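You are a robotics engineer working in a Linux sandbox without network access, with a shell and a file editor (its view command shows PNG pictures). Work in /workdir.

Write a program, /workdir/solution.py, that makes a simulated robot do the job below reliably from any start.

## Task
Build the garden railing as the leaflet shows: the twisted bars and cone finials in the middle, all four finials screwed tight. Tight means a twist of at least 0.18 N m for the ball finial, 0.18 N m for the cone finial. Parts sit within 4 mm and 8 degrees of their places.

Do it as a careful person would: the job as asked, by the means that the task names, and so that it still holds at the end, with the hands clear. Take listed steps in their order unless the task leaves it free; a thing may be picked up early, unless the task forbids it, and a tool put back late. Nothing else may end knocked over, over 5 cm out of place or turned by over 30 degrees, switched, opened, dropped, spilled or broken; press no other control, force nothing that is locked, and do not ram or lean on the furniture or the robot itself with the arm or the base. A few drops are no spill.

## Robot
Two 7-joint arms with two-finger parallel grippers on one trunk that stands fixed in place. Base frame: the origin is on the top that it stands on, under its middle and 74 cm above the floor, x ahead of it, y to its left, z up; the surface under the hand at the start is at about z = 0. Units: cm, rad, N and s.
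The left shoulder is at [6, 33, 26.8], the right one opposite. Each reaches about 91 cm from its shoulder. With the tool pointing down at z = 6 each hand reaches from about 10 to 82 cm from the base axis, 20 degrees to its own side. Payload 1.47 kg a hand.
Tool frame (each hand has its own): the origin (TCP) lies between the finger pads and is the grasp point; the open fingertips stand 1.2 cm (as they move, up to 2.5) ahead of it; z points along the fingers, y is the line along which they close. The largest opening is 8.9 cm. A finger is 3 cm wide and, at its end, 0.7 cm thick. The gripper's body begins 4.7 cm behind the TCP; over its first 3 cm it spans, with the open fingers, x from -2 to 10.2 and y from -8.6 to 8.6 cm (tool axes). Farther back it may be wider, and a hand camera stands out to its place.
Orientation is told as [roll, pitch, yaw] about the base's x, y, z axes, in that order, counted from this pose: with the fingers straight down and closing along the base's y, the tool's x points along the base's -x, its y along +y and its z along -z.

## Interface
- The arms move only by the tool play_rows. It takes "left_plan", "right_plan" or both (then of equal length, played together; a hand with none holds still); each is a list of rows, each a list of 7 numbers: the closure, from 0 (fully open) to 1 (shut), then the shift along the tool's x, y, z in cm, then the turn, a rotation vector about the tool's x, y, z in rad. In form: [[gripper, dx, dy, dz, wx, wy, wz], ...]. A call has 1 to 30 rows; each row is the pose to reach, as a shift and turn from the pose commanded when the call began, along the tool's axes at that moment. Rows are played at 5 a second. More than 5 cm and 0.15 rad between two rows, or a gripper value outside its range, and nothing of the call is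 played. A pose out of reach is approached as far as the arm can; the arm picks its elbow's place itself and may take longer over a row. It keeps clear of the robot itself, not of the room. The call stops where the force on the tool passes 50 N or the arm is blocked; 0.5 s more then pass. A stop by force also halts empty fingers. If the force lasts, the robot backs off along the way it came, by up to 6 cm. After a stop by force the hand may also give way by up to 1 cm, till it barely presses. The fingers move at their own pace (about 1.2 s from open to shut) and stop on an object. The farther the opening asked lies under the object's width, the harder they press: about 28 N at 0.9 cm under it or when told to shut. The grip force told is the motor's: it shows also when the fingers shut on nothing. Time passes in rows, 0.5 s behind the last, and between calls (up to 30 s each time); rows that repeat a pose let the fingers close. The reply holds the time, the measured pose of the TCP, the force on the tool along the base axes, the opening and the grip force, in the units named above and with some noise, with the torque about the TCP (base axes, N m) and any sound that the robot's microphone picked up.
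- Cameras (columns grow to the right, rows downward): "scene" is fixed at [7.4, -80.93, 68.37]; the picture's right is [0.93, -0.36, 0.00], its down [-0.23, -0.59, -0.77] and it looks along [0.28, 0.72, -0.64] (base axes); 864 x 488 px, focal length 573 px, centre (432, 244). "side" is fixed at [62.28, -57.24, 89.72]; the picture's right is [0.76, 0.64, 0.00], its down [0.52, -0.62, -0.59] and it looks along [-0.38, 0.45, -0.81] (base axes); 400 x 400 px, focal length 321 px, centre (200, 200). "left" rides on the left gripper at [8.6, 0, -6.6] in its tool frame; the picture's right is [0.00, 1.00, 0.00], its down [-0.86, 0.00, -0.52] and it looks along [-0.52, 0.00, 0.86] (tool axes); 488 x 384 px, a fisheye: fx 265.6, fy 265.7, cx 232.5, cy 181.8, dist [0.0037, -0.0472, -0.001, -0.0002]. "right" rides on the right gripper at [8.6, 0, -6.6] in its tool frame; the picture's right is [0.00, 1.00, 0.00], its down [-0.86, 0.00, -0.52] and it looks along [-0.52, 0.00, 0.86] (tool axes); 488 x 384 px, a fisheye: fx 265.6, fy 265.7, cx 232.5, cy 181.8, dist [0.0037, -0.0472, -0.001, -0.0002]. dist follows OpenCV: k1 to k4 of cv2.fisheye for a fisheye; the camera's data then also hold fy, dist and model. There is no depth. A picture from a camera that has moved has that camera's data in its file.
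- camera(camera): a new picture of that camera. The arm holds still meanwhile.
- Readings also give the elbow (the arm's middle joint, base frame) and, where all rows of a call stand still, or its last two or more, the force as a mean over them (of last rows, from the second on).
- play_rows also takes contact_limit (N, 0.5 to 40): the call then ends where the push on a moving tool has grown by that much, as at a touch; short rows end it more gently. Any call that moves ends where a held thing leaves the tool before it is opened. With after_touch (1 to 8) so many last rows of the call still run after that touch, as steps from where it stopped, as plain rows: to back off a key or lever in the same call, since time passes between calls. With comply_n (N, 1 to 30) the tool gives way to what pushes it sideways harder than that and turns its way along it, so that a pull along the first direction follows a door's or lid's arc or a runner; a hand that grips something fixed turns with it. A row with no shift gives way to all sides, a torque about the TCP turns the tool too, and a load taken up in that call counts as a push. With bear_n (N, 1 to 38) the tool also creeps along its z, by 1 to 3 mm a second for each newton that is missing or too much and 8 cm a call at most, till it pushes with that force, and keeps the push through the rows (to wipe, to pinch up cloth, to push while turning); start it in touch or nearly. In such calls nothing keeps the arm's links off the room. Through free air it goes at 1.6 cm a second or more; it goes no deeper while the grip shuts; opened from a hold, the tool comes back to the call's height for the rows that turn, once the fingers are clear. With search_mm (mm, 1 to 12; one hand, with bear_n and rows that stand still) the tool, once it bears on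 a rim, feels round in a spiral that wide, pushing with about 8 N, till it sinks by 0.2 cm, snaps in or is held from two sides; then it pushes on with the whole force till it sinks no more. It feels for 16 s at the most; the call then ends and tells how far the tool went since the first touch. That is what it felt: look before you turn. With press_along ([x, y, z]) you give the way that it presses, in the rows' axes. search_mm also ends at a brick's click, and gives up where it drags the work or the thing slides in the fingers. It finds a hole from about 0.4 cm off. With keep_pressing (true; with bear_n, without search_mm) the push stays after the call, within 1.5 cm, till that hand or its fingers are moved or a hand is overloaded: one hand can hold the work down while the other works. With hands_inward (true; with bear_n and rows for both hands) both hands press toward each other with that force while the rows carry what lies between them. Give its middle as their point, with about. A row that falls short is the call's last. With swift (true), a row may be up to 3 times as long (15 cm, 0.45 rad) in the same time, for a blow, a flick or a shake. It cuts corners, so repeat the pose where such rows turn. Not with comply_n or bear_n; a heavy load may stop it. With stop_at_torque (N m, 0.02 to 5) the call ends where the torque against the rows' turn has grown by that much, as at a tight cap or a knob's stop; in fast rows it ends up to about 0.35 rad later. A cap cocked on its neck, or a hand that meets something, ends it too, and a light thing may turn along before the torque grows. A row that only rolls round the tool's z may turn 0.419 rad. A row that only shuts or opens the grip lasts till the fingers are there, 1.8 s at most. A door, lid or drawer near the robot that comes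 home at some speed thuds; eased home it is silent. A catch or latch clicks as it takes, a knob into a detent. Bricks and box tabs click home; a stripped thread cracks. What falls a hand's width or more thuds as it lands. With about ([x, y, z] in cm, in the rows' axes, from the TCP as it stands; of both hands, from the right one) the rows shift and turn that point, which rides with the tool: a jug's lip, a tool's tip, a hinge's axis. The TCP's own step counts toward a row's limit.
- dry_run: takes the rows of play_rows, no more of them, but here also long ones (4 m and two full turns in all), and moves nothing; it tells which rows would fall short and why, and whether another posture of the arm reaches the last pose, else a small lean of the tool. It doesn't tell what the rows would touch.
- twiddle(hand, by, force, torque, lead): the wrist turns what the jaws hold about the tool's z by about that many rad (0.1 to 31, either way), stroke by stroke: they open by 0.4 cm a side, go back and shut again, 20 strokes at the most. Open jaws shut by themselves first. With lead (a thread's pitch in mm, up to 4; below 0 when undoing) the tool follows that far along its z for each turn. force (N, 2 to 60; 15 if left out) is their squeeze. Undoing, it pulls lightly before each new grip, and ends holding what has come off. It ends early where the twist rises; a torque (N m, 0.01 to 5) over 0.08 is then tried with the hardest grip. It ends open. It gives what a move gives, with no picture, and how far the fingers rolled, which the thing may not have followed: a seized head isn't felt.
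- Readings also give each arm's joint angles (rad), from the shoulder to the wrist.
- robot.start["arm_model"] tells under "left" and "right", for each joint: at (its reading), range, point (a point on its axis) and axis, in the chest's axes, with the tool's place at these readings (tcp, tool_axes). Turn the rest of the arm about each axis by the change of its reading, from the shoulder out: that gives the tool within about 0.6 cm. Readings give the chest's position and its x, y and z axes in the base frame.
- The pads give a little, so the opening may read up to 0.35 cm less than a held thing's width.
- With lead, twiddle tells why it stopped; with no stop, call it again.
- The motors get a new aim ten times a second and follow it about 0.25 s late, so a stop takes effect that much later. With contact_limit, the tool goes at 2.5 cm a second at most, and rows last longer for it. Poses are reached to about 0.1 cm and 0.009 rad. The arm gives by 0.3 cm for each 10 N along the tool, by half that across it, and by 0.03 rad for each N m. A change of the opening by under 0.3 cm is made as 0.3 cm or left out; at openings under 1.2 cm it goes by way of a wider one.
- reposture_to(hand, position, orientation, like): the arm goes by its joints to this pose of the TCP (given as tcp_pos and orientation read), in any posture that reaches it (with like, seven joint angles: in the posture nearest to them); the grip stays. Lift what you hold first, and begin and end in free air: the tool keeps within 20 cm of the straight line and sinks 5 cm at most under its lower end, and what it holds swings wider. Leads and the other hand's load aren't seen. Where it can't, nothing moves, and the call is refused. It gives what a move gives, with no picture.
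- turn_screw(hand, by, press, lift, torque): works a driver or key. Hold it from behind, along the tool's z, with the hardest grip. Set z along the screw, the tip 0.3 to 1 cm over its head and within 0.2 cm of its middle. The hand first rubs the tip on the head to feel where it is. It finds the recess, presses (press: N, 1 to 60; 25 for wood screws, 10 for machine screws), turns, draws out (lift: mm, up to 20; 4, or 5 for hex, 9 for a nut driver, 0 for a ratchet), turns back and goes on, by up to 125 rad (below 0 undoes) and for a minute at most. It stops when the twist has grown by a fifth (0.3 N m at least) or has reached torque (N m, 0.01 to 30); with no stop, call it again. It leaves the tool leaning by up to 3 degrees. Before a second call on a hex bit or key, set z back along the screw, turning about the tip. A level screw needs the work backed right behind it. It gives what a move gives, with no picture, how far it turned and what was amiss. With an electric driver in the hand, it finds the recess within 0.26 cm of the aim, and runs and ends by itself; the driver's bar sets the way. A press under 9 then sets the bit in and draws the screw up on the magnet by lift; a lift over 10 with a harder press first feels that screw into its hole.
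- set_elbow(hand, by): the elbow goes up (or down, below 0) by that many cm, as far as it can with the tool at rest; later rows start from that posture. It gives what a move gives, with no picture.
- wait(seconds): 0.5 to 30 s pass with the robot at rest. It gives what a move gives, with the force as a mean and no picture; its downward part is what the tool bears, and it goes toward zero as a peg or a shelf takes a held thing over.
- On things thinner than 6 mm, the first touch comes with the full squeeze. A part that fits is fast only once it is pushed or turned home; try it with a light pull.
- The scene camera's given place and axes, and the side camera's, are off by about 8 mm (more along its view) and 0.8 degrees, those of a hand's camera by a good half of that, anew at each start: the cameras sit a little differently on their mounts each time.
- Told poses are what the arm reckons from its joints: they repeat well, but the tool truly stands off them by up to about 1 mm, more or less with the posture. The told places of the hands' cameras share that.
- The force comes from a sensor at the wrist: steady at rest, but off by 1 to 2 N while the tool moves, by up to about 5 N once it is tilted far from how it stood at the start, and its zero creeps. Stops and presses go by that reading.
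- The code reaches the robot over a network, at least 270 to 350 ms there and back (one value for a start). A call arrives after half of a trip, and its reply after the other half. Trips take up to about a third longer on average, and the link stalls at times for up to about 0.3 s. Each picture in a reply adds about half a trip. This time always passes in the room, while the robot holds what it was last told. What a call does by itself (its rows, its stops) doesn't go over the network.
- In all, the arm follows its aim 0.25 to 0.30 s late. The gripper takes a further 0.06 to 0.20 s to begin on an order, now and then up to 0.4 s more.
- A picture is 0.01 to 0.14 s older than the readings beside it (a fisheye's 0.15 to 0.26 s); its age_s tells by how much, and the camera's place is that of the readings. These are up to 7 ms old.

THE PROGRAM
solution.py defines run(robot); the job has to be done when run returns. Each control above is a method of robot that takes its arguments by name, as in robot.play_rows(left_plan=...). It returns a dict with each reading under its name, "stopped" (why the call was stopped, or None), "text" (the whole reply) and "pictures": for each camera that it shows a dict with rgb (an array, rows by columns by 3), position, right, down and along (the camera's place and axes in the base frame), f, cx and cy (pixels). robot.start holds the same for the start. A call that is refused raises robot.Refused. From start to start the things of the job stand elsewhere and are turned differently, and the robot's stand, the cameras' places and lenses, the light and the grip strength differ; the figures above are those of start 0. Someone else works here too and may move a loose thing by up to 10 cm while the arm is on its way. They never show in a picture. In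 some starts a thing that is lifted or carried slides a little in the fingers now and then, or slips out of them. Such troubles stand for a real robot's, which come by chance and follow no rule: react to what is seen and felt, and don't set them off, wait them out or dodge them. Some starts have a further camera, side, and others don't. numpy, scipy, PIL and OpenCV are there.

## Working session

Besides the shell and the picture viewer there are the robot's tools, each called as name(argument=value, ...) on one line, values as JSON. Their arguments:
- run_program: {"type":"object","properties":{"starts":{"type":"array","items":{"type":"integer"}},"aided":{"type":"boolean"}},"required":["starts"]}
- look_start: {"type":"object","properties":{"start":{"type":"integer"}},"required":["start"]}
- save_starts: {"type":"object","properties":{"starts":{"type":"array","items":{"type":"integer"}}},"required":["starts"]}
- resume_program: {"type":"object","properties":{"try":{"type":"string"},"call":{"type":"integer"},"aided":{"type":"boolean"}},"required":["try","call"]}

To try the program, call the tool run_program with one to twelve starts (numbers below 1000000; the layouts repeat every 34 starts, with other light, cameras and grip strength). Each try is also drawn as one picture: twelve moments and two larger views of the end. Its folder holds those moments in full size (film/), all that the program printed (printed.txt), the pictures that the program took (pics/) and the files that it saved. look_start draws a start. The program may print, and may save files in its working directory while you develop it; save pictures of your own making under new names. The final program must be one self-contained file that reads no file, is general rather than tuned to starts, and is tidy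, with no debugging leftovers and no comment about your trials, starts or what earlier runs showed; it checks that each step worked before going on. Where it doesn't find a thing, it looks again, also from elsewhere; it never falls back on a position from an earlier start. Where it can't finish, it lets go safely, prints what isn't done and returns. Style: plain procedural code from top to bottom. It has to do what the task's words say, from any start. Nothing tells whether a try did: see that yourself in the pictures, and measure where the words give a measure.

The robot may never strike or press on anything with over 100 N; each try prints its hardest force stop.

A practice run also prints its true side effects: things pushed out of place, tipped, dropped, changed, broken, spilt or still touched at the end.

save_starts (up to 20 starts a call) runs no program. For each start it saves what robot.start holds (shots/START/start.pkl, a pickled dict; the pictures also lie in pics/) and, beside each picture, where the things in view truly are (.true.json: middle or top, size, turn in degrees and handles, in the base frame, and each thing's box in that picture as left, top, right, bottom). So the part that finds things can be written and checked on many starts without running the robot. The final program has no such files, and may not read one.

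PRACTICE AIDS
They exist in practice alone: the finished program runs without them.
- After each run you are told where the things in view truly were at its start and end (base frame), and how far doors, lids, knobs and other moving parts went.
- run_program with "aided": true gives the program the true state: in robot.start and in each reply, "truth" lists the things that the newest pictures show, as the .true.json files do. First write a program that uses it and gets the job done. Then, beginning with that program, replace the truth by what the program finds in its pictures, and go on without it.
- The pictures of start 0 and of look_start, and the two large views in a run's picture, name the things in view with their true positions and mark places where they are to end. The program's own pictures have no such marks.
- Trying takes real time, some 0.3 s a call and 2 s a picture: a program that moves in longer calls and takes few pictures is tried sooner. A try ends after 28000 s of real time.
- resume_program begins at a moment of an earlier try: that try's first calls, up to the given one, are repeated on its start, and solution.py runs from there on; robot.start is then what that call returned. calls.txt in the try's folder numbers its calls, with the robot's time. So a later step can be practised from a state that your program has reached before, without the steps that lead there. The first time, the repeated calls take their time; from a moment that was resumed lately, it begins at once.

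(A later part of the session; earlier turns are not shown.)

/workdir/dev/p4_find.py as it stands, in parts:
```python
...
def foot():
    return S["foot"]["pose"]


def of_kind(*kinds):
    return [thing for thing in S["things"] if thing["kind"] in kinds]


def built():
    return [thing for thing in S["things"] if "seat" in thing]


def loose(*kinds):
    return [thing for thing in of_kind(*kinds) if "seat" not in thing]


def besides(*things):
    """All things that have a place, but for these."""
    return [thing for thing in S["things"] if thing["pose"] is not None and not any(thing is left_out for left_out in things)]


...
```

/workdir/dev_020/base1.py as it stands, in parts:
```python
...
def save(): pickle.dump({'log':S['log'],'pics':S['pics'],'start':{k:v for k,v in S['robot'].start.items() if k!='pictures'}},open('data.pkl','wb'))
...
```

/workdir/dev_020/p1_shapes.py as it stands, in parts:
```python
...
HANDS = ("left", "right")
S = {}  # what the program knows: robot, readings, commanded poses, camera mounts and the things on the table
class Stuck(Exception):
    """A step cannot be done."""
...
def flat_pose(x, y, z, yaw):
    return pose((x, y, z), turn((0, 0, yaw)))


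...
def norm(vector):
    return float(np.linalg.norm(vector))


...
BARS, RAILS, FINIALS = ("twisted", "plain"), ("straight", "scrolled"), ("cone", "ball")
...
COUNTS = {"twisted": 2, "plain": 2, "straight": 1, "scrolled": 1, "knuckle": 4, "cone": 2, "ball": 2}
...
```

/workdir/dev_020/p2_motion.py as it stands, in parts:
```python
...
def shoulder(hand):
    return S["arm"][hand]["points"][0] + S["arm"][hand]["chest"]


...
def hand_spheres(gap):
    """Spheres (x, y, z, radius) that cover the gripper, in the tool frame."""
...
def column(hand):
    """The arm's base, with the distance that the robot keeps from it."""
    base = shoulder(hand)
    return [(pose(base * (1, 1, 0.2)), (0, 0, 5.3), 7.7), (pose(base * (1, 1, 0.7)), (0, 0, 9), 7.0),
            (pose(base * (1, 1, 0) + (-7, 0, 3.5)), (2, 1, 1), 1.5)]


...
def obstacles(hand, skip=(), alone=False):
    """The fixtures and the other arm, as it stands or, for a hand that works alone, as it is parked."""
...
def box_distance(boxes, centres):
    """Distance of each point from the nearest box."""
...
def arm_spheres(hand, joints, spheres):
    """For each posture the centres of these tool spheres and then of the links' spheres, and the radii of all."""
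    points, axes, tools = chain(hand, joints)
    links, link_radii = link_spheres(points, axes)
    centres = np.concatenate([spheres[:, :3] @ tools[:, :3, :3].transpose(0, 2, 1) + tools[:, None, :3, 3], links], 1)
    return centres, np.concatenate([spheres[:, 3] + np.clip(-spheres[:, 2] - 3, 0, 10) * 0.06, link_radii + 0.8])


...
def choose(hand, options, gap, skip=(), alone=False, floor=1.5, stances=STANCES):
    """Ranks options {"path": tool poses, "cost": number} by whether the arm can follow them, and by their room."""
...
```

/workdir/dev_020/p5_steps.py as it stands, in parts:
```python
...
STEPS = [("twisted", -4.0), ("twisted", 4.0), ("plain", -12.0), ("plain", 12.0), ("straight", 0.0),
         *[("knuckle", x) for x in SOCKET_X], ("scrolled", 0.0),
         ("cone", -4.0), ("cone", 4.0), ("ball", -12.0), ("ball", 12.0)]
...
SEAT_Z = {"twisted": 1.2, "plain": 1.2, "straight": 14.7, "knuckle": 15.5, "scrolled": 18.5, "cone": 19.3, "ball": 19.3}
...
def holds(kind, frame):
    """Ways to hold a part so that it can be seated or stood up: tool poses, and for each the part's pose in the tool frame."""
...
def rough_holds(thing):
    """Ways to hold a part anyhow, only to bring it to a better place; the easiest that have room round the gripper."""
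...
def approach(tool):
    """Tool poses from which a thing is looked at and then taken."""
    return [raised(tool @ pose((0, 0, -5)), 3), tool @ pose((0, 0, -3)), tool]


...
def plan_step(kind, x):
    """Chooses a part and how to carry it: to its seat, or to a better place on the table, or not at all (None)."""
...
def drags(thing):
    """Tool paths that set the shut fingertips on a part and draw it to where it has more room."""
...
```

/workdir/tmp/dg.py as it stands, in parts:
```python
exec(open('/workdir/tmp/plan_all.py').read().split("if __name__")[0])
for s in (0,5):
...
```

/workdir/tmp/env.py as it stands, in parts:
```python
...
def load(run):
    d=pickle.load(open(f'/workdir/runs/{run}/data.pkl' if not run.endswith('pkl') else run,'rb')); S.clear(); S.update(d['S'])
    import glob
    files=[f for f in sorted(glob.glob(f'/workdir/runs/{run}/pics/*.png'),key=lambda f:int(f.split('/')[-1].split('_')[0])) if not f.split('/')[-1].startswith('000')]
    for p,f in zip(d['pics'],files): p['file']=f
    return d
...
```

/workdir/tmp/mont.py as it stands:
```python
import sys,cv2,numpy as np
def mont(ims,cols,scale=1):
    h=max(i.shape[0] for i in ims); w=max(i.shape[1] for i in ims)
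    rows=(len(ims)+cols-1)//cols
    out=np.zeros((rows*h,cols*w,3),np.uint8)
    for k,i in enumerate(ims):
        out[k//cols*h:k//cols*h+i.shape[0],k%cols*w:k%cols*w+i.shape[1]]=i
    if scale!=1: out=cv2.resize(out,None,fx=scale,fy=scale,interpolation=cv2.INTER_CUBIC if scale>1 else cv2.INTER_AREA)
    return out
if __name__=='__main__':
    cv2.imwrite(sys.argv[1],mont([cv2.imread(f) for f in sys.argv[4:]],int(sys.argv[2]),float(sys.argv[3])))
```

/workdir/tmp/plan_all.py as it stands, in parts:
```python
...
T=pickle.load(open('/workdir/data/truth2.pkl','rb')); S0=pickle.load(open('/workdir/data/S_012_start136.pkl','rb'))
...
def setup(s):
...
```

```bash
cd /workdir; grep -n "PLAN\|ASTRAY\|no route\|drag" runs/020_start269/log.txt | tail -12 | cut -c1-200; sed -n 1,146p dev/p2_motion.py
```

```text
220:[781 p76] PLAN knuckle 12.0 left 3.8 1.2   [ 10.581 -16.96    0.   ] 0.0
224:[800 p78] ASTRAY the knuckle is not where it was
242:[849 p88] PLAN knuckle 12.0 left 4.9 0   [ 17.027 -16.237   0.   ] 0.0
260:[916 p93] PLAN scrolled 0.0 left 6.9 0   [ 32.804 -20.183   1.278] 0.0
280:[969 p99] PLAN cone -4.0 left 3.3 0 stop  [17.642 37.043  1.699] 1.76
287:[1017 p101] PLAN cone -4.0 left 6.9 0   [38.  54.5  0. ] 0.0
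324:[1303 p109] PLAN cone 4.0 right 2.0 0.0 stop rough [27.467 28.461  1.699] 1.76
334:[1365 p113] PLAN cone 4.0 left 1.5 0 stop  [24.174 23.472  1.699] 1.76
342:[1420 p115] PLAN cone 4.0 left 6.9 0   [38.  54.5  0. ] 0.0
378:[1707 p123] PLAN ball -12.0 left 2.6 2.4 stop  [17.539 32.533  0.   ] 0.0
385:[1764 p125] PLAN ball -12.0 left 5.1 0   [38.  54.5  0. ] 0.0
424:[2066 p133] PLAN drag ball [12.69  23.161  1.219] 1.52


# ---------------------------------------------------------------- arms: kinematics and clearance

OPEN, EMPTY = 8.88, 0.3  # the widest opening, and the one under which the fingers hold nothing
SLIP = 4.0  # how far a bar may have slid down in the fingers
PARKED = np.array([0, -0.6, 0, 1.6, 0, 1.2, 0])
STANCES = [(0, 0), (0.5, 0), (-0.5, 0), (1.1, 0), (-1.1, 0), (0, 2.7), (0, -2.7), (0, 1.9), (0, -1.9)]  # see postures
LENS = pose((8.6, 0, -6.6), np.array([[0, 1, 0], [-0.8559, 0, -0.5172], [-0.5172, 0, 0.8559]]).T)


def load_arms(start):
    for hand in HANDS:
        model = start["arm_model"][hand]
        axes = np.array(model["axis"], float)
        axes /= np.linalg.norm(axes, axis=1)[:, None]
        left, _, right = np.linalg.svd(np.array(model["tool_axes"], float).T)
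        S["arm"][hand] = {"axes": axes, "cross": np.array([np.cross(np.eye(3), axis) for axis in axes]),
                          "points": np.array(model["point"], float), "at": np.array(model["at"], float),
                          "range": np.array(model["range"], float), "tool": pose(model["tcp"], left @ right),
                          "chest": np.array(start["chest position"], float)}


def shoulder(hand):
    return S["arm"][hand]["points"][0] + S["arm"][hand]["chest"]


def chain(hand, joints):
    """For each row of joint angles: a point on every joint axis, the axes, and the tool's pose."""
    arm = S["arm"][hand]
    axes, place = np.tile(np.eye(3), (len(joints), 1, 1)), np.tile(arm["chest"], (len(joints), 1))
    points, directions = [], []
    for k in range(7):
        point, cross, angle = arm["points"][k], arm["cross"][k], (joints[:, k] - arm["at"][k])[:, None, None]
        points.append(axes @ point + place)
        directions.append(axes @ arm["axes"][k])
        axes = axes @ (np.eye(3) + np.sin(angle) * cross + (1 - np.cos(angle)) * (cross @ cross))
        place = points[-1] - axes @ point
    tools = np.tile(np.eye(4), (len(joints), 1, 1))
    tools[:, :3, :3], tools[:, :3, 3] = axes, place
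    return np.stack(points, 1), np.stack(directions, 1), tools @ arm["tool"]


def solve(hand, joints, goals, rounds, weights=np.ones(7)):
    """Damped least squares from the given angles; returns the angles and whether they reach the goals."""
    joints = joints.copy()
    for _ in range(rounds + 1):
        points, axes, tools = chain(hand, joints)
        miss = np.hstack([(goals[:, :3, 3] - tools[:, :3, 3]) / 30,
                          turn_vector(goals[:, :3, :3] @ tools[:, :3, :3].transpose(0, 2, 1))])
        jacobian = np.concatenate([np.cross(axes, tools[:, None, :3, 3] - points) / 30, axes], 2)
        weighted = jacobian * weights[:, None]
        square = jacobian.transpose(0, 2, 1) @ weighted + 2e-4 * np.eye(6)
        step = (weighted @ np.linalg.solve(square, miss[:, :, None]))[:, :, 0]
        joints += step * np.minimum(1, 0.5 / np.maximum(abs(step).max(1), 1e-9))[:, None]
    return joints, np.linalg.norm(miss, axis=1) < 0.004


def slack(hand, joints):
    """How far each posture is from a joint's end or from a stretched elbow."""
    ends = S["arm"][hand]["range"]
    return np.minimum(np.minimum(joints - ends[:, 0], ends[:, 1] - joints).min(-1), joints[..., 3] - 0.42)


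def postures(hand, goals, swivel, flip):
    """Elbow-up postures for the goals, with the upper arm's roll held at the swivel, or else the forearm's at the flip."""
    arm = S["arm"][hand]
    joints = np.tile([0, -0.2, swivel, 2.4 if flip else 1.9, flip, -0.8 if flip else 1.4, 0], (len(goals), 1))
    wrist, now = goals[:, :3, 3] - 20 * goals[:, :3, 2] - shoulder(hand), chain(hand, joints)[2][:, :3, 3] - shoulder(hand)
    joints[:, 0] = wrap(np.arctan2(wrist[:, 1], wrist[:, 0]) - np.arctan2(now[:, 1], now[:, 0])) * arm["axes"][0, 2]
    _, axes, tools = chain(hand, joints)
    twist = tools[:, :3, :3].transpose(0, 2, 1) @ goals[:, :3, :3]
    joints[:, 6] = (np.arctan2(twist[:, 1, 0] - twist[:, 0, 1], twist[:, 0, 0] + twist[:, 1, 1])
                    * (axes[:, 6] * tools[:, :3, 2]).sum(1))
    joints, good = solve(hand, joints, goals, 16, np.array([1, 1, flip != 0, 1, flip == 0, 1, 1.0]))
    joints[:, ::2] = wrap(joints[:, ::2])
    return joints, good


def follow(hand, joints, starts, goals, steps):
    """The postures that the arm passes on straight tool moves, and whether it gets through."""
    passed, good = [], np.ones(len(joints), bool)
    spin = turn_vector(starts[:, :3, :3].transpose(0, 2, 1) @ goals[:, :3, :3])
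    for share in np.arange(1, steps + 1) / steps:
        now = starts * (1 - share) + goals * share
        now[:, :3, :3] = starts[:, :3, :3] @ Rotation.from_rotvec(spin * share).as_matrix()
        before = joints
        joints, reached = solve(hand, joints, now, 3)
        good &= reached & (abs(joints - before).max(1) < 0.7) & (slack(hand, joints) > 0.06)
        passed.append(joints)
    return np.stack(passed, 1), good


def hand_spheres(gap):
    """Spheres (x, y, z, radius) that cover the gripper, in the tool frame."""
    tip, inner = tip_ahead(gap), gap / 2
    spheres = [(x, side * (inner + out), tip - back, radius) for side in (1, -1)
               for out, back, radius, xs in ((0.35, 0.35, 0.36, (-1.2, -0.4, 0.4, 1.2)), (0.35, 1.1, 0.4, (-1.15, 0, 1.15)),
                                             (0.7, 2.2, 0.8, (-0.85, 0.85)), (0.7, 3.5, 0.9, (-0.8, 0.8)),
                                             (1.4, 5.0, 1.4, (-0.6, 0.6)), (2.8, 6.6, 1.9, (0,)))
               for x in xs]
    spheres += [(0, y, -6.7, 2.1) for y in (-3, -1, 1, 3)] + [(0, y, -10, 3.2) for y in (-3.2, 0, 3.2)]
    spheres += [(0, 0, z, 4.6) for z in (-13.5, -18, -22, -26)] + [(0, y, -15, 1.6) for y in (-5.2, 5.2)]
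    spheres += [(-3.9, y, z, 1.7) for y in (-0.9, 0.9) for z in (-8.7, -11)]
    spheres += [(8.8, 0, -7.1, 2.3), (6.6, 0, -9.4, 1.4), (4.6, 0, -10.9, 1.4)]
    return np.array(spheres, float)


def load_spheres(kind, held):
    """Spheres that cover a part held at this pose in the tool frame."""
    if kind in PROFILES:
        own = np.array([(0, 0, z, r) for r, z in PROFILES[kind] if r - 0.3 < z < PROFILES[kind][-1][1] - r + 0.3])
    elif kind in BARS:
        own = np.array([(0, 0, z, 0.7) for z in np.linspace(0.7 - SLIP, 18.3, 16)])
    else:
        own = [(x, y, 0.4, 0.45) for x in np.linspace(-13.4, 13.4, 21) for y in (-0.8, 0.8)]
        own = np.array(own + [(x, 0, 1.7, 1.7) for x in (-14, 14) if kind == "scrolled"])
    return np.column_stack([apply(held, own[:, :3]), own[:, 3]])


def link_spheres(points, axes):
    """Spheres along forearm and wrist (the first seven) and upper arm, for the output of chain."""
    base, elbow, wrist = points[:, 1], points[:, 3], points[:, 5]
    centres = [wrist, wrist + 5 * axes[:, 5], wrist - 5 * axes[:, 5]]
    centres += [wrist + (elbow - wrist) * share for share in (0.2, 0.4, 0.6, 0.8)]
    centres += [elbow + 4 * axes[:, 3], elbow - 4 * axes[:, 3], elbow * 0.7 + base * 0.3, elbow * 0.4 + base * 0.6]
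    return np.stack(centres, 1), np.array([5.5, 5, 5, 6.5, 6.5, 7, 7.5, 7, 7, 7.5, 7.5])


def other(hand):
    return HANDS[1 - HANDS.index(hand)]


def column(hand):
    """The arm's base, with the distance that the robot keeps from it."""
    base = shoulder(hand)
    return [(pose(base * (1, 1, 0.2)), (0, 0, 5.3), 7.7), (pose(base * (1, 1, 0.7)), (0, 0, 9), 7.0),
            (pose(base * (1, 1, 0) + (-7, 0, 3.5)), (2, 1, 1), 1.5)]


def boxes_of(thing):
    """Rounded boxes (frame, half sizes, rounding) that cover a thing."""
    return [(thing["pose"] @ pose(middle, turn((sum(roll), 0, 0))), half, rounding)
            for middle, half, rounding, *roll in BOXES[thing["kind"]]]
```

```bash
cd /workdir; sed -n 175,412p dev/p2_motion.py; cat tmp/plan_all.py; cat tmp/mock.py
```

```text
def arm_spheres(hand, joints, spheres):
    """For each posture the centres of these tool spheres and then of the links' spheres, and the radii of all."""
    points, axes, tools = chain(hand, joints)
    links, link_radii = link_spheres(points, axes)
    centres = np.concatenate([spheres[:, :3] @ tools[:, :3, :3].transpose(0, 2, 1) + tools[:, None, :3, 3], links], 1)
    return centres, np.concatenate([spheres[:, 3] + np.clip(-spheres[:, 2] - 3, 0, 10) * 0.06, link_radii + 0.8])


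def clearance(hand, joints, spheres, boxes, floor=0.0):
    """For each posture, the least room of the arm with these tool spheres; floor lowers the table for the fingers."""
    centres, radii = arm_spheres(hand, joints, spheres)
    lowered = floor * np.concatenate([spheres[:, 2] > -2.2, np.zeros(len(radii) - len(spheres))])
    room = np.minimum(box_distance(boxes, centres), centres[..., 2] + lowered) - radii
    own = box_distance(column(hand), centres[:, :-6]) - radii[:-6]
    upper = (np.linalg.norm(centres[:, :len(spheres) + 3, None] - centres[:, None, -4:], axis=3).min(2)
             - radii[:len(spheres) + 3] - 5)
    return np.minimum(room.min(1), np.minimum(own.min(1), upper.min(1)))


def failures(hand, option):
    """How often this hand has failed at the last pose of the option."""
    gaps = [apart(tool, option["path"][-1]) for failed_hand, tool in S["failed"] if failed_hand == hand]
    return sum(distance < 2 and angle < 0.3 for distance, angle in gaps)


def blame(option):
    S["failed"].append((option["hand"], option["path"][-1]))


def choose(hand, options, gap, skip=(), alone=False, floor=1.5, stances=STANCES):
    """Ranks options {"path": tool poses, "cost": number} by whether the arm can follow them, and by their room."""
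    spheres, boxes, ranked = hand_spheres(gap), obstacles(hand, skip, alone), {}
    options = [dict(option, cost=option["cost"] + 4 * failures(hand, option)) for option in options]
    for swivel, flip in stances:
        todo = [k for k in range(len(options)) if k not in ranked or ranked[k]["room"] < 1.0]
        if not todo:
            break
        paths = np.array([options[k]["path"] for k in todo])
        joints, good = postures(hand, paths[:, 0], swivel, flip)
        good &= slack(hand, joints) > 0.1
        todo, paths, passed = np.array(todo)[good], paths[good], joints[good][:, None]
        if not len(todo):
            continue
        good = np.ones(len(todo), bool)
        for leg in range(paths.shape[1] - 1):
            distance, angle = np.max([apart(path[leg], path[leg + 1]) for path in paths], 0)
            steps = int(np.clip(max(distance / 2.5, angle / 0.25), 1, 8))
            more, through = follow(hand, passed[:, -1], paths[:, leg], paths[:, leg + 1], steps)
            passed, good = np.concatenate([passed, more], 1), good & through
        for k, row in zip(todo[good], passed[good]):
            room, ease = clearance(hand, row, spheres, boxes, floor).min(), slack(hand, row).min()
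            score = 2 * min(room, 1.0) + 0.3 * min(room, 3.0) + 2 * min(ease, 0.4) - 20 * (room <= 0)
            score -= 0.3 * abs(swivel) + 2 * abs(flip) + options[k]["cost"]
            if k not in ranked or score > ranked[k]["score"]:
                ranked[k] = dict(options[k], hand=hand, joints=row[0], room=room, score=score, flip=flip)
    return sorted(ranked.values(), key=lambda option: -option["score"])


# ---------------------------------------------------------------- arms: moves

def keep(reply):
    S["reply"] = reply
    return reply


def reading(hand, name):
    return np.array(S["reply"][f"{hand}_{name}"], float)


def joints_now(hand):
    return reading(hand, "joint angles")


def gap_now(hand):
    return float(reading(hand, "finger_gap"))


def tool_now(hand):
    roll, pitch, yaw = reading(hand, "orientation")
    return tool_pose(reading(hand, "tcp_pos"), yaw, pitch, roll)


def pause(seconds=0.5):
    return keep(S["robot"].wait(seconds=seconds))


def play(hand, poses, gap=None, **how):
    """Plays one row per pose. Returns why the call was stopped, or None."""
    if gap is not None:
        S["closure"][hand] = float(np.clip(1 - gap / OPEN, 0, 1))
    reply = keep(S["robot"].play_rows(**{f"{hand}_plan": rows_for(hand, poses)}, **how))
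    distance, angle = apart(tool_now(hand), poses[-1])
    short = "bear_n" not in how and (distance > 0.6 or angle > 0.05)
    S["aim"][hand] = tool_now(hand) if reply["stopped"] or short or "bear_n" in how else poses[-1]
    debug_move(hand, reply, short)
    return reply["stopped"] or ("fell short" if short else None)


def slide(hand, goal, gap=None, step=2.5, **how):
    """A straight tool move. Returns why it was stopped, or None."""
    start = S["aim"][hand]
    distance, angle = apart(start, goal)
    count = int(np.ceil(max(distance / step, angle / 0.12, 1e-6)))
    poses = [between(start, goal, (k + 1) / count) for k in range(count)]
    for first in range(0, count, 24):
        stopped = play(hand, poses[first:first + 24], gap, **how)
        if stopped:
            return stopped
    return None


def set_gap(hand, gap):
    play(hand, [S["aim"][hand]], gap)
    return gap_now(hand)


def hoists(hand, posture, tool, heights, spheres, boxes):
    """For each height a (tool pose, posture) that a straight and clear move up from this one leads to, or None."""
    inward = (shoulder(hand) - tool[:3, 3]) * (1, 1, 0)
    far, tops = norm(inward), []
    for height in heights:
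        rise = max(height - tool[2, 3], 0)
        pull = np.clip(far - np.sqrt(max(60 ** 2 - max(height - 2, 0) ** 2, 400)) - 6, 0, rise) if far > 30 else -min(30 - far, rise)
        tops += [shifted(raised(tool, rise), inward / far * pull * share) for share in ((0, 0.5, 1) if far > 26 else (1, 0.5, 0))]
    tops = np.array(tops)
    passed, good = follow(hand, np.tile(posture, (len(tops), 1)), np.tile(tool, (len(tops), 1, 1)), tops, 8)
    good |= np.linalg.norm(tops[:, :3, 3] - tool[:3, 3], axis=1) < 0.01
    room = clearance(hand, np.vstack([posture, *passed]), spheres, boxes)
    good &= room[1:].reshape(len(tops), -1).min(1) > min(room[0] - 0.2, 1.0)
    return [next(((tops[n], passed[n, -1]) for n in range(k, k + 3) if good[n]), None) for k in range(0, len(tops), 3)]


def swing_room(hand, postures, spheres, boxes):
    """The least room on joint moves through the postures.

    Less of it is asked for close to a cramped first or last posture, and more of it by the light leaflet.
    """
    passed = np.vstack([np.linspace(a, b, int(4 + 9 * abs(b - a).max())) for a, b in zip(postures, postures[1:])])
    rooms = [clearance(hand, passed, spheres, boxes)]
    for leaflet in of_kind("leaflet"):
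        centres, radii = arm_spheres(hand, passed, spheres)
        rooms.append(0.55 * ((box_distance(boxes_of(leaflet), centres) - radii).min(1) - 1))
    excuses = [[0.8 - room[end] - 4 * abs(passed - passed[end]).max(1) for end in (0, -1)] for room in rooms]
    return (np.array(rooms) + np.maximum(np.max(excuses, 1), 0)).min()


def route(hand, joints, goal, load, detour):
    """A clear way to a posture: up, across by the joints, down. Returns the top of the way up and the postures across, or None."""
    gap = max(gap_now(hand), OPEN * (1 - S["closure"][hand]))
    spheres = hand_spheres(gap) if load is None else np.vstack([hand_spheres(gap), load])
    boxes, start = obstacles(hand), S["aim"][hand]
    heights = [h for h in range(8, 60, 4) if h > min(start[2, 3], goal[2, 3]) - 4]
    ends = zip(hoists(hand, joints_now(hand), start, heights, spheres, boxes), hoists(hand, joints, goal, heights, spheres, boxes))
    ways = [(up[0], [up[1], down[1]]) for up, down in ends if up and down]
    detours = []
    for top, (first, last) in [ways[k] for k in S["dice"].integers(len(ways), size=60)] if ways else ():
        via = (first + last) / 2 + S["dice"].normal(size=7) * (0.4, 0.4, 0.2, 0.4, 0.2, 0.4, 1.2)
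        detours += [(top, [first, via, last])] * bool(slack(hand, via) > 0.1)
    best, least, ample = None, 0.3, 2.5 if load is None else 1.6
    for way in detours if detour else ways + detours:
        if least > (ample if detour or len(way[1]) == 2 else 1.0):
            break
        room = swing_room(hand, way[1], spheres, boxes)
        if room > least + 0.3:
            best, least = way, room
    return best


def swing(hand, joints, retries=2):
    """Moves by the joints, in pieces so short that the robot takes the direct way. Returns whether it got there."""
    start = joints_now(hand)
    points, _, tools = chain(hand, np.linspace(start, joints, 9))
    places = tools[:, :3, 3]
    bulge = places - np.linspace(places[0], places[-1], 9)
    if np.linalg.norm(bulge, axis=1).max() > 14 or bulge[:, 2].min() < -3.5:
        return swing(hand, (start + joints) / 2, retries) and swing(hand, joints, retries)
    angles = Rotation.from_matrix(tools[-1, :3, :3] @ DOWNWARD).as_euler("xyz")
    try:
        reply = keep(S["robot"].reposture_to(hand=hand, position=places[-1].tolist(), orientation=angles.tolist(), like=joints.tolist()))
    except S["robot"].Refused:
        debug("refused", start.round(1), joints.round(1))
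        return retries > 0 and swing(hand, (start + joints) / 2, retries - 1) and swing(hand, joints, retries - 1)
    S["aim"][hand] = tool_now(hand) if reply["stopped"] else tools[-1]
    debug_move(hand, reply, False)
    return not reply["stopped"] and np.linalg.norm(chain(hand, joints_now(hand)[None])[0][0] - points[-1], axis=1).max() < 7


def travel(hand, option, load=None):
    """Takes the hand to the first pose of a ranked option. Returns whether it got there."""
    goal = option["path"][0]
    for attempt in range(3):
        way = route(hand, option["joints"], goal, load, attempt > 0)
        if way is None or load is not None and gap_now(hand) < EMPTY:
            debug("no route")
            return False
        top, postures = way
        if len(postures) > 2: debug("detour", attempt)
        S["parked"][hand] = False
        if apart(top, S["aim"][hand])[0] > 0.3 and slide(hand, top, step=4):
            continue
        if all(swing(hand, posture) for posture in postures[1:]):
            return apart(S["aim"][hand], goal)[0] < 0.15 or not slide(hand, goal, step=4)
    return False


def rows_for(hand, poses):
    steps = [inverse(S["aim"][hand]) @ goal for goal in poses]
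    return [[S["closure"][hand], *map(float, step[:3, 3]), *map(float, turn_vector(step[:3, :3]))] for step in steps]


def in_reach(hand, poses):
    return not len(poses) or "every row is in reach" in S["robot"].dry_run(**{f"{hand}_plan": rows_for(hand, poses)})["text"]


def go(ranked, load=None, least=0.0, tries=6):
    """Travels to the best option that has room and a clear way, and returns it; None if there is none."""
    for option in [option for option in ranked if option["room"] > least][:tries]:
        arrived = travel(option["hand"], option, load)
        if load is not None and gap_now(option["hand"]) < EMPTY:
            raise Astray("the part has left the fingers")
        if arrived and in_reach(option["hand"], option["path"][1:]):
            return option
        blame(option)
        debug("option failed", option["path"][0][:3, 3], option["room"])
    return None


def park(hand):
    """Folds the arm high over its own base."""
    joints = np.r_[PARKED[:6], np.clip(joints_now(hand)[6], -2.6, 2.6)]
    if not S["parked"][hand]:
        S["parked"][hand] = travel(hand, {"path": chain(hand, joints[None])[2], "joints": joints})
        debug("parked", hand, S["parked"][hand])


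def employ(hand):
    park(other(hand))
    S["busy"] = hand
exec(open('/workdir/tmp/env.py').read())
T=pickle.load(open('/workdir/data/truth2.pkl','rb')); S0=pickle.load(open('/workdir/data/S_012_start136.pkl','rb'))
if sys.argv[1]=='noflip': del STANCES[5:]
def true_pose(t):
    k=KIND[t['name']]; y=np.radians(t['yaw']); R=turn((0,0,y))@turn((np.radians(t['tilt']),0,0))
    if k in PROFILES: R=R@turn((0,0,np.pi/2))
    if k=='scrolled' and t['tilt']<10: R=turn((0,0,y))
    if k=='leaflet':
        R=turn((0,0,y)); R=R if R[:2,1]@np.array(t['centre'][:2])>0 else turn((0,0,y+np.pi))
    return pose(np.array(t['centre'])-R[:,2]*HALF[k],R)
def setup(s):
    S.clear(); S.update(S0,failed=[],dice=np.random.default_rng(0),parked=dict.fromkeys(HANDS,True),busy='left',closure=dict.fromkeys(HANDS,0.))
    S['things']=[{'kind':KIND[t['name']],'pose':true_pose(t)} for t in T[s] if t['name'] not in('rail rest','bar block')]
    for t in loose(*PROFILES):
        if not lying(t['pose']): t['pose'][2,3]=0
    for t in loose(*BARS): t['stowed']=True
    bars=np.array([t['pose'][:3,3] for t in loose(*BARS)]); far=max(bars,key=lambda b:norm(b-bars.mean(0)))
    S['things'].append({'kind':'block','pose':flat_pose(*bars.mean(0)[:2],0,heading(far-bars.mean(0)))})
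    r=of_kind('straight')[0]; S['things'].append({'kind':'rest','pose':flat_pose(*r['pose'][:2,3],0,heading(r['pose'][:3,0]))})
    S['foot']=of_kind('foot')[0]; P=np.array([t['centre'] for t in T[s]])
    S['edges']=(max(75,P[:,0].max()+12),min(P[:,1].min()-18,-70) if s!=17 else -49,max(P[:,1].max()+12,56) if s!=17 else 41); S['room']=fence(*S['edges'])
if __name__=='__main__' and len(sys.argv)>2:
  for s in eval(sys.argv[2]):
    setup(s); out=[]; t0=time.time()
    for kind,x in STEPS:
        o=''
        try:
            for _ in range(4):
                thing,plan=plan_step(kind,x); tk=plan['takes'][0]; o+=f"{plan['hand'][0]}{'%.1f'%tk['room']*bool(tk['room']<.8)}{'t'*int(plan['cost'])}{'F'*bool(tk['flip'])}{'(%.0f)'%plan['score']*bool(plan['score']<3)}"
                if 'places' not in plan: break
                opt=roomy(choose(plan['hand'],settings(plan['takes'][0]['held'],plan['places']),plan['width']+1,skip=[thing],alone=True))[0]
                fr=opt['frame']; thing['pose']=flat_pose(*fr[:2, 3], 0, heading(fr[:3, 0])) if kind in RAILS else fr; o+='>' if 'rough' in plan else '^'
        except Stuck as e: thing=loose(kind)[0]; o+='NONE'+str(thing['pose'][:2,3].round())
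        out.append(o+' |'*((kind,x) in [STEPS[k] for k in (3,4,8,9,11)])); thing['seat']=flat_pose(x,0,SEAT_Z[kind],0); move_foot(foot())
    print(s,' '.join(out),round(time.time()-t0),flush=True)
exec(open('/workdir/tmp/env.py').read())
class Mock:
    class Refused(Exception): pass
    def __init__(s,d):
        s.q={h:PARKED.astype(float).copy() for h in HANDS}; s.gap={h:OPEN for h in HANDS}; s.t=0; s.width=0; s.floor=lambda h,tool:False; s.d=d; s.calls=[]
        s.cmd={h:chain(h,s.q[h][None])[2][0] for h in HANDS}; s.torque=False
    def reply(s,stopped=None,**k):
        s.t+=1; r={'clock':s.t,'stopped':stopped,'text':'every row is in reach','pictures':{}}
        for h in HANDS:
            T=chain(h,s.q[h][None])[2][0]
            r.update({h+'_tcp_pos':T[:3,3].round(2).tolist(),h+'_orientation':Rotation.from_matrix(T[:3,:3]@DOWNWARD).as_euler('xyz').round(3).tolist(),h+'_joint angles':s.q[h].tolist(),
              h+'_finger_gap':s.gap[h],h+'_contact_force':[0,0,0],h+'_wrist_torque':[0,0,.3*bool(stopped and 'torque' in stopped)]})
        return r|k
    def play_rows(s,**k):
        h='left' if 'left_plan' in k else 'right'; rows=k[h+'_plan']; assert 1<=len(rows)<=30; base=s.cmd[h]; last=np.eye(4); s.calls.append('rows')
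        import json; json.dumps(k)
        for r in rows:
            step=pose(r[1:4],turn(r[4:7])); dd,aa=apart(last,step); assert dd<5 and aa<.15,(dd,aa); last=step; assert 0<=r[0]<=1
            s.gap[h]=max(OPEN*(1-r[0]),s.width)
            if 'contact_limit' in k and s.floor(h,base@step) and (base@step)[2,3]<s.cmd[h][2,3]-.01: return s.reply('the force on the tool changed')
            q,ok=solve(h,s.q[h][None],(base@step)[None],8); s.q[h]=q[0]; s.cmd[h]=base@step
        return s.reply('torque' if 'stop_at_torque' in k and s.torque else None)
    def reposture_to(s,hand,position,orientation,like):
        s.q[hand]=np.array(like); s.cmd[hand]=chain(hand,s.q[hand][None])[2][0]; s.calls.append('swing'); return s.reply()
    def dry_run(s,**k): return s.reply()
    def wait(s,seconds): return s.reply()
    def twiddle(s,**k): s.calls.append('twiddle'); s.torque=True; return s.reply('twist' if s.calls.count('twiddle')%3==0 else None)
    def camera(s,camera):
        p=s.d['pics'][0]; eye=chain(camera,s.q[camera][None])[2][0]@LENS
        return s.reply(pictures={camera:dict({k:p[k] for k in('f','fy','cx','cy','dist')},rgb=rgb_of(p),position=eye[:3,3],right=eye[:3,0],down=eye[:3,1],along=eye[:3,2])})
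def mock(run):
    d=load(run); R=Mock(d); S.update(robot=R,reply=R.reply(),failed=[],hold=None,doubts=[],parked=dict.fromkeys(HANDS,True),closure=dict.fromkeys(HANDS,0.)); S['aim']={h:tool_now(h) for h in HANDS}; S['things']=besides(); LOG.clear(); return R
```

```bash
cd /workdir; python3 - <<'E'
from PIL import Image
import glob
f=sorted(glob.glob('/workdir/runs/020_start269/film/*'))
print(f)
im=Image.open([x for x in f if 'end' in x][0] if any('end' in x for x in f) else f[-1]); im.save('/workdir/tmp/a.png'); print(im.size)
E
```

```text
['/workdir/runs/020_start269/film/00_0s.png', '/workdir/runs/020_start269/film/01_79s.png', '/workdir/runs/020_start269/film/02_131s.png', '/workdir/runs/020_start269/film/03_186s.png', '/workdir/runs/020_start269/film/04_313s.png', '/workdir/runs/020_start269/film/05_482s.png', '/workdir/runs/020_start269/film/06_745s.png', '/workdir/runs/020_start269/film/07_982s.png', '/workdir/runs/020_start269/film/08_1218s.png', '/workdir/runs/020_start269/film/09_1426s.png', '/workdir/runs/020_start269/film/10_1763s.png', '/workdir/runs/020_start269/film/11_2086s.png']
(640, 400)
```

View /workdir/tmp/a.png

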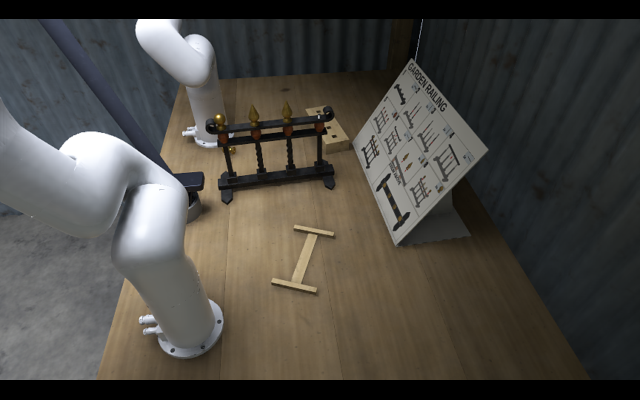

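```bash
cd /workdir; python3 - <<'E'
s=open('/workdir/tmp/plan_all.py').read()
s=s.replace("thing,plan=plan_step(kind,x); tk=","thing,plan=plan_step(kind,x)\n                if plan is None: raise Stuck('')\n                tk=")
s=s.replace("S.update(S0,failed=[],","S.update(S0,failed=[],doubts=[],")
open('/workdir/tmp/plan_all.py','w').write(s)
E
(timeout 570 python3 tmp/plan_all.py x "range(0,34,2)" > tmp/o1.txt 2>&1 &) ; cat > tmp/x2.py <<'E'
exec(open('/workdir/tmp/env.py').read())
d=load('020_start269'); S.update(failed=[],parked=dict.fromkeys(HANDS,True))
b=loose('ball')[0]; print(b['pose'], [ (t['kind'],t['pose'][:3,3].round(1)) for t in besides(*built())], shoulder('left'))
for name,H in (('holds',holds('ball',b['pose'])),('rough',rough_holds(b))):
    print(name,len(H))
    for hand in HANDS:
        grips=[{'path':approach(t),'cost':0,'i':i} for i,h in enumerate(H) for t in h['tools']]
        r=choose(hand,grips,4.0,skip=[b],alone=True)
        print(hand,len(r),[(o['i'],round(float(o['room']),1),o['flip']) for o in r[:6]])
        if r:
            o=r[0]; print(o['path'][-1].round(2),o['joints'].round(2))
            c,rad=arm_spheres(hand,o['joints'][None],hand_spheres(4.)); 
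            for nm,bx in (('obst',obstacles(hand,[b],True)),('own',column(hand))):
                rm=(box_distance(bx,c)-rad)[0]; k=rm[:len(rm)-6*(nm=='own')].argmin(); print(nm,k,len(rm),c[0,k],rad[k],rm[k])
for hand in HANDS:
    r=choose(hand,drags(b),0,skip=[b],alone=True); print('drag',hand,len(r),[round(float(o['room']),1) for o in r[:5]])
E
python3 tmp/x2.py; python3 -c "
import pickle; T=pickle.load(open('/workdir/data/truth2.pkl','rb')); print(T.keys())"
```

```text
[[-0.047 -0.357 -0.933 12.69 ]
 [ 0.018 -0.934  0.357 23.161]
 [-0.999 -0.     0.051  1.219]
 [ 0.     0.     0.     1.   ]] [('leaflet', array([59.6,  2.6,  0. ])), ('foot', array([25. ,  8.7, -0. ])), ('ball', array([12.7, 23.2,  1.2])), ('rest', array([ 26.9, -17.8,   0. ])), ('block', array([41.7, 30.1, -0. ]))] [ 6.01 32.99 26.79]
holds 28
left 14 [(9, -2.7, 2.7), (13, -2.7, 2.7), (23, -2.7, 2.7), (27, -2.7, 2.7), (11, -4.0, -2.7), (25, -4.0, -2.7)]
[[ 0.69 -0.33  0.65  9.6 ]
 [-0.58 -0.79  0.21 23.62]
 [ 0.44 -0.52 -0.73  3.67]
 [ 0.    0.    0.    1.  ]] [-1.36 -0.26 -2.46  2.69  2.7  -1.04 -0.81]
obst 50 59 [-13.708  11.198  22.979] 5.8 2.996191215515137
own 27 59 [ 5.209 25.431 15.914] 1.9729146242863969 -1.3720087290532426
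right 18 [(13, -4.2, 0), (27, -4.2, 0), (11, -6.8, 0), (25, -6.8, 0), (7, -6.8, 0), (21, -6.8, 0)]
[[-0.69  0.33  0.65  9.6 ]
 [ 0.58  0.79  0.21 23.62]
 [-0.44  0.52 -0.73  3.67]
 [ 0.    0.    0.    1.  ]] [ 0.93  0.79  1.1   1.9  -1.48  1.47  0.05]
obst 52 59 [ 3.658  3.026 37.439] 7.3 -3.8836172103881834
own 52 59 [ 3.658  3.026 37.439] 7.3 23.0892822265625
rough 60
left 41 [(22, -0.1, 0), (37, -0.3, 0), (8, -0.4, 0), (25, -1.0, 0), (32, -1.6, 0), (44, -1.8, 0)]
[[ 0.82 -0.36 -0.45 11.91]
 [-0.31 -0.93  0.17 23.46]
 [-0.48  0.   -0.88  3.03]
 [ 0.    0.    0.    1.  ]] [ 1.64 -1.11 -1.1   2.91 -0.58  1.5   0.96]
obst 40 59 [19.003 15.176 23.577] 2.2 3.823165702819824
own 14 59 [13.092 25.523  9.203] 0.36 2.2308565521240236
right 58 [(8, -3.2, 0), (25, -3.4, 0), (37, -3.4, 0), (22, -3.7, 0), (39, -4.1, 0), (48, -4.1, 0)]
[[ 0.82 -0.36 -0.45 11.25]
 [-0.31 -0.93  0.17 23.71]
 [-0.48  0.   -0.88  3.03]
 [ 0.    0.    0.    1.  ]] [ 1.71  0.51 -0.5   1.84  0.89  1.03  1.08]
obst 42 59 [15.541 23.033 21.937] 2.1799999999999997 -1.2671629714965817
own 52 59 [13.944  2.252 40.357] 7.3 23.97820587158203
drag left 27 [-0.5, -0.5, -0.5, -0.7, -2.6]
drag right 36 [-2.4, -2.9, -3.2, -4.0, -4.1]
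dict_keys([0, 1, 2, 3, 4, 5, 6, 7, 8, 9, 10, 11, 12, 13, 14, 15, 16, 17, 18, 19, 20, 21, 22, 23, 24, 25, 26, 27, 28, 29, 30, 31, 32, 33])
```

```bash
cd /workdir; timeout 570 python3 tmp/plan_all.py x "range(1,34,2)" > tmp/o2.txt 2>&1; cat tmp/o1.txt tmp/o2.txt | sort -n | cut -c1-200
```

```text
0 l l l l | l | l l lt rt | r | l(3)^l l0.5(3)^r | l(3)^r lt(1)>l(3)^l 70
1 l l l l | r | l r l0.8t rt | r | l(3)>l(3)^l l0.8tt(0)^l | lt(3)^l ltt(2)^r 103
2 l l l l | r | l r r r | r | l0.2(2)>r0.5(3)^l ltt(2)^l | ltt(3)^l lt(1)>l(3)^r 97
3 l l l r | r | l r ltt(2) rt(3)>r | r | l l^l | l(3)^l l(2)^r 67
4 l l l r | r | l r r rt | r | l(3)>l^l lt(3)>l^l | r l(2)^r 65
5 l l l l | l | l l rt r0.3tt(-0) | l0.2 | l^l l(3)>l^l | l0.8t(3)^l lt(1)>l(3)^l 101
6 l l l l | r | r lt rt rtt(2) | r>r | l(2)>r(2)^l l0.7tt(-0)^r | l l(2)^r 66
7 rt r r l | r | r r r r | r | l^r lt(2)>l(2)^r | r r 25
8 l l l l | r | l r lt rt(2)>l | l | l(2)>l^l ltt(2)^l | rt(3)^l ltt(2)^r 85
9 l l l l | r | l r lt r0.7t(2) | r | r(3)>r(3)^l ltt(2)^l | l(1)>l(3)^l r(1)>r(3)^l 126
10 l l l l | l | l r rt rtt(1)^l | r | lt(3)>l^l l0.4tttttt(-4)^l | l(2)^l rtt(2)^l 75
11 l l l l | r | r r l0.5 rt(2)>r | r | l0.5^l l^l | r l(3)^l 37
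12 l l l l | l0.2 | l lt rt rtt(2) | r | r0.5(2)>l^r lt(3)>l^l | l rt(3)^r 64
```

```bash
cd /workdir; cat > tmp/x3.py <<'E'
import sys; A=sys.argv[1]; sys.argv=['x','x']
exec(open('/workdir/tmp/plan_all.py').read())
def best_room(thing,enough=0.8):
    best={}
    for H in (holds(thing['kind'],thing['pose']),rough_holds(thing)):
        for op in sorted({round(h['open']-h['width'],1) for h in H},reverse=True):
            HH=[h for h in H if round(h['open']-h['width'],1)==op]
            grips=[{'path':approach(t),'cost':0} for h in HH for t in h['tools']]
            for hand in sorted(HANDS,key=lambda h:abs(norm((thing['pose'][:3,3]-shoulder(h))[:2])-40)):
                r=choose(hand,grips,HH[0]['open'],skip=[thing,*of_kind('rest')],alone=True)
                best[hand[0]]=max([best.get(hand[0],-9)]+[round(float(o['room']),1) for o in r])
                if best[hand[0]]>enough: return None
    return best
for s in eval(A):
    setup(s); t0=time.time(); things=loose('knuckle',*FINIALS,*RAILS); out=[]; base=list(S['things'])
    for th in things:
        steps=STEPS[:[k for k,_ in STEPS].index(th['kind'])+COUNTS[th['kind']]-1]
        done={k for k,_ in steps}-{th['kind']}
        S['things']=[t for t in base if t['kind'] not in done and (t['kind']!=th['kind'] or t is th)]+[{'kind':k,'pose':foot()@flat_pose(x,0,SEAT_Z[k],0)} for k,x in steps]
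        b=best_room(th)
        if b:
            S['things']=base; out.append((th['kind'],th['pose'][:2,3].round().tolist(),b,best_room(th)))
    print(s,out,round(time.time()-t0),flush=True)
E
(timeout 280 python3 tmp/x3.py "range(0,34,2)" > tmp/o1.txt 2>&1 & timeout 280 python3 tmp/x3.py "range(1,34,2)" > tmp/o2.txt 2>&1; wait); cat tmp/o1.txt tmp/o2.txt | sort -n | cut -c1-250
```

```text
0 [] 6
1 [] 7
2 [] 7
3 [] 8
4 [] 7
5 [('knuckle', [8.0, -23.0], {'l': -1.2, 'r': 0.3}, {'l': -1.2, 'r': 0.3})] 13
6 [] 7
7 [] 7
8 [] 9
9 [] 7
10 [('cone', [17.0, 31.0], {'r': -3.6, 'l': 0.4}, {'r': -3.6, 'l': 0.4})] 10
11 [] 6
12 [] 8
13 [] 9
14 [] 8
15 [] 9
16 [] 7
17 [] 8
18 [] 7
19 [] 8
20 [] 7
21 [('knuckle', [13.0, -40.0], {'r': 0.4, 'l': -4.4}, {'r': 0.4, 'l': -4.4})] 10
22 [('knuckle', [3.0, -22.0], {'l': -1.1, 'r': 0.4}, {'l': -1.1, 'r': 0.4})] 13
23 [] 8
24 [] 7
25 [] 8
26 [] 8
27 [] 7
28 [] 8
29 [] 9
30 [] 7
31 [('ball', [13.0, 23.0], {'r': -3.2, 'l': -0.4}, {'r': -1.5, 'l': -0.4})] 11
32 [('cone', [16.0, 27.0], {'r': -0.3, 'l': 0.7}, None)] 11
33 [('knuckle', [6.0, -22.0], {'l': -0.5, 'r': 0.6}, {'l': -0.5, 'r': 0.6})] 13
```

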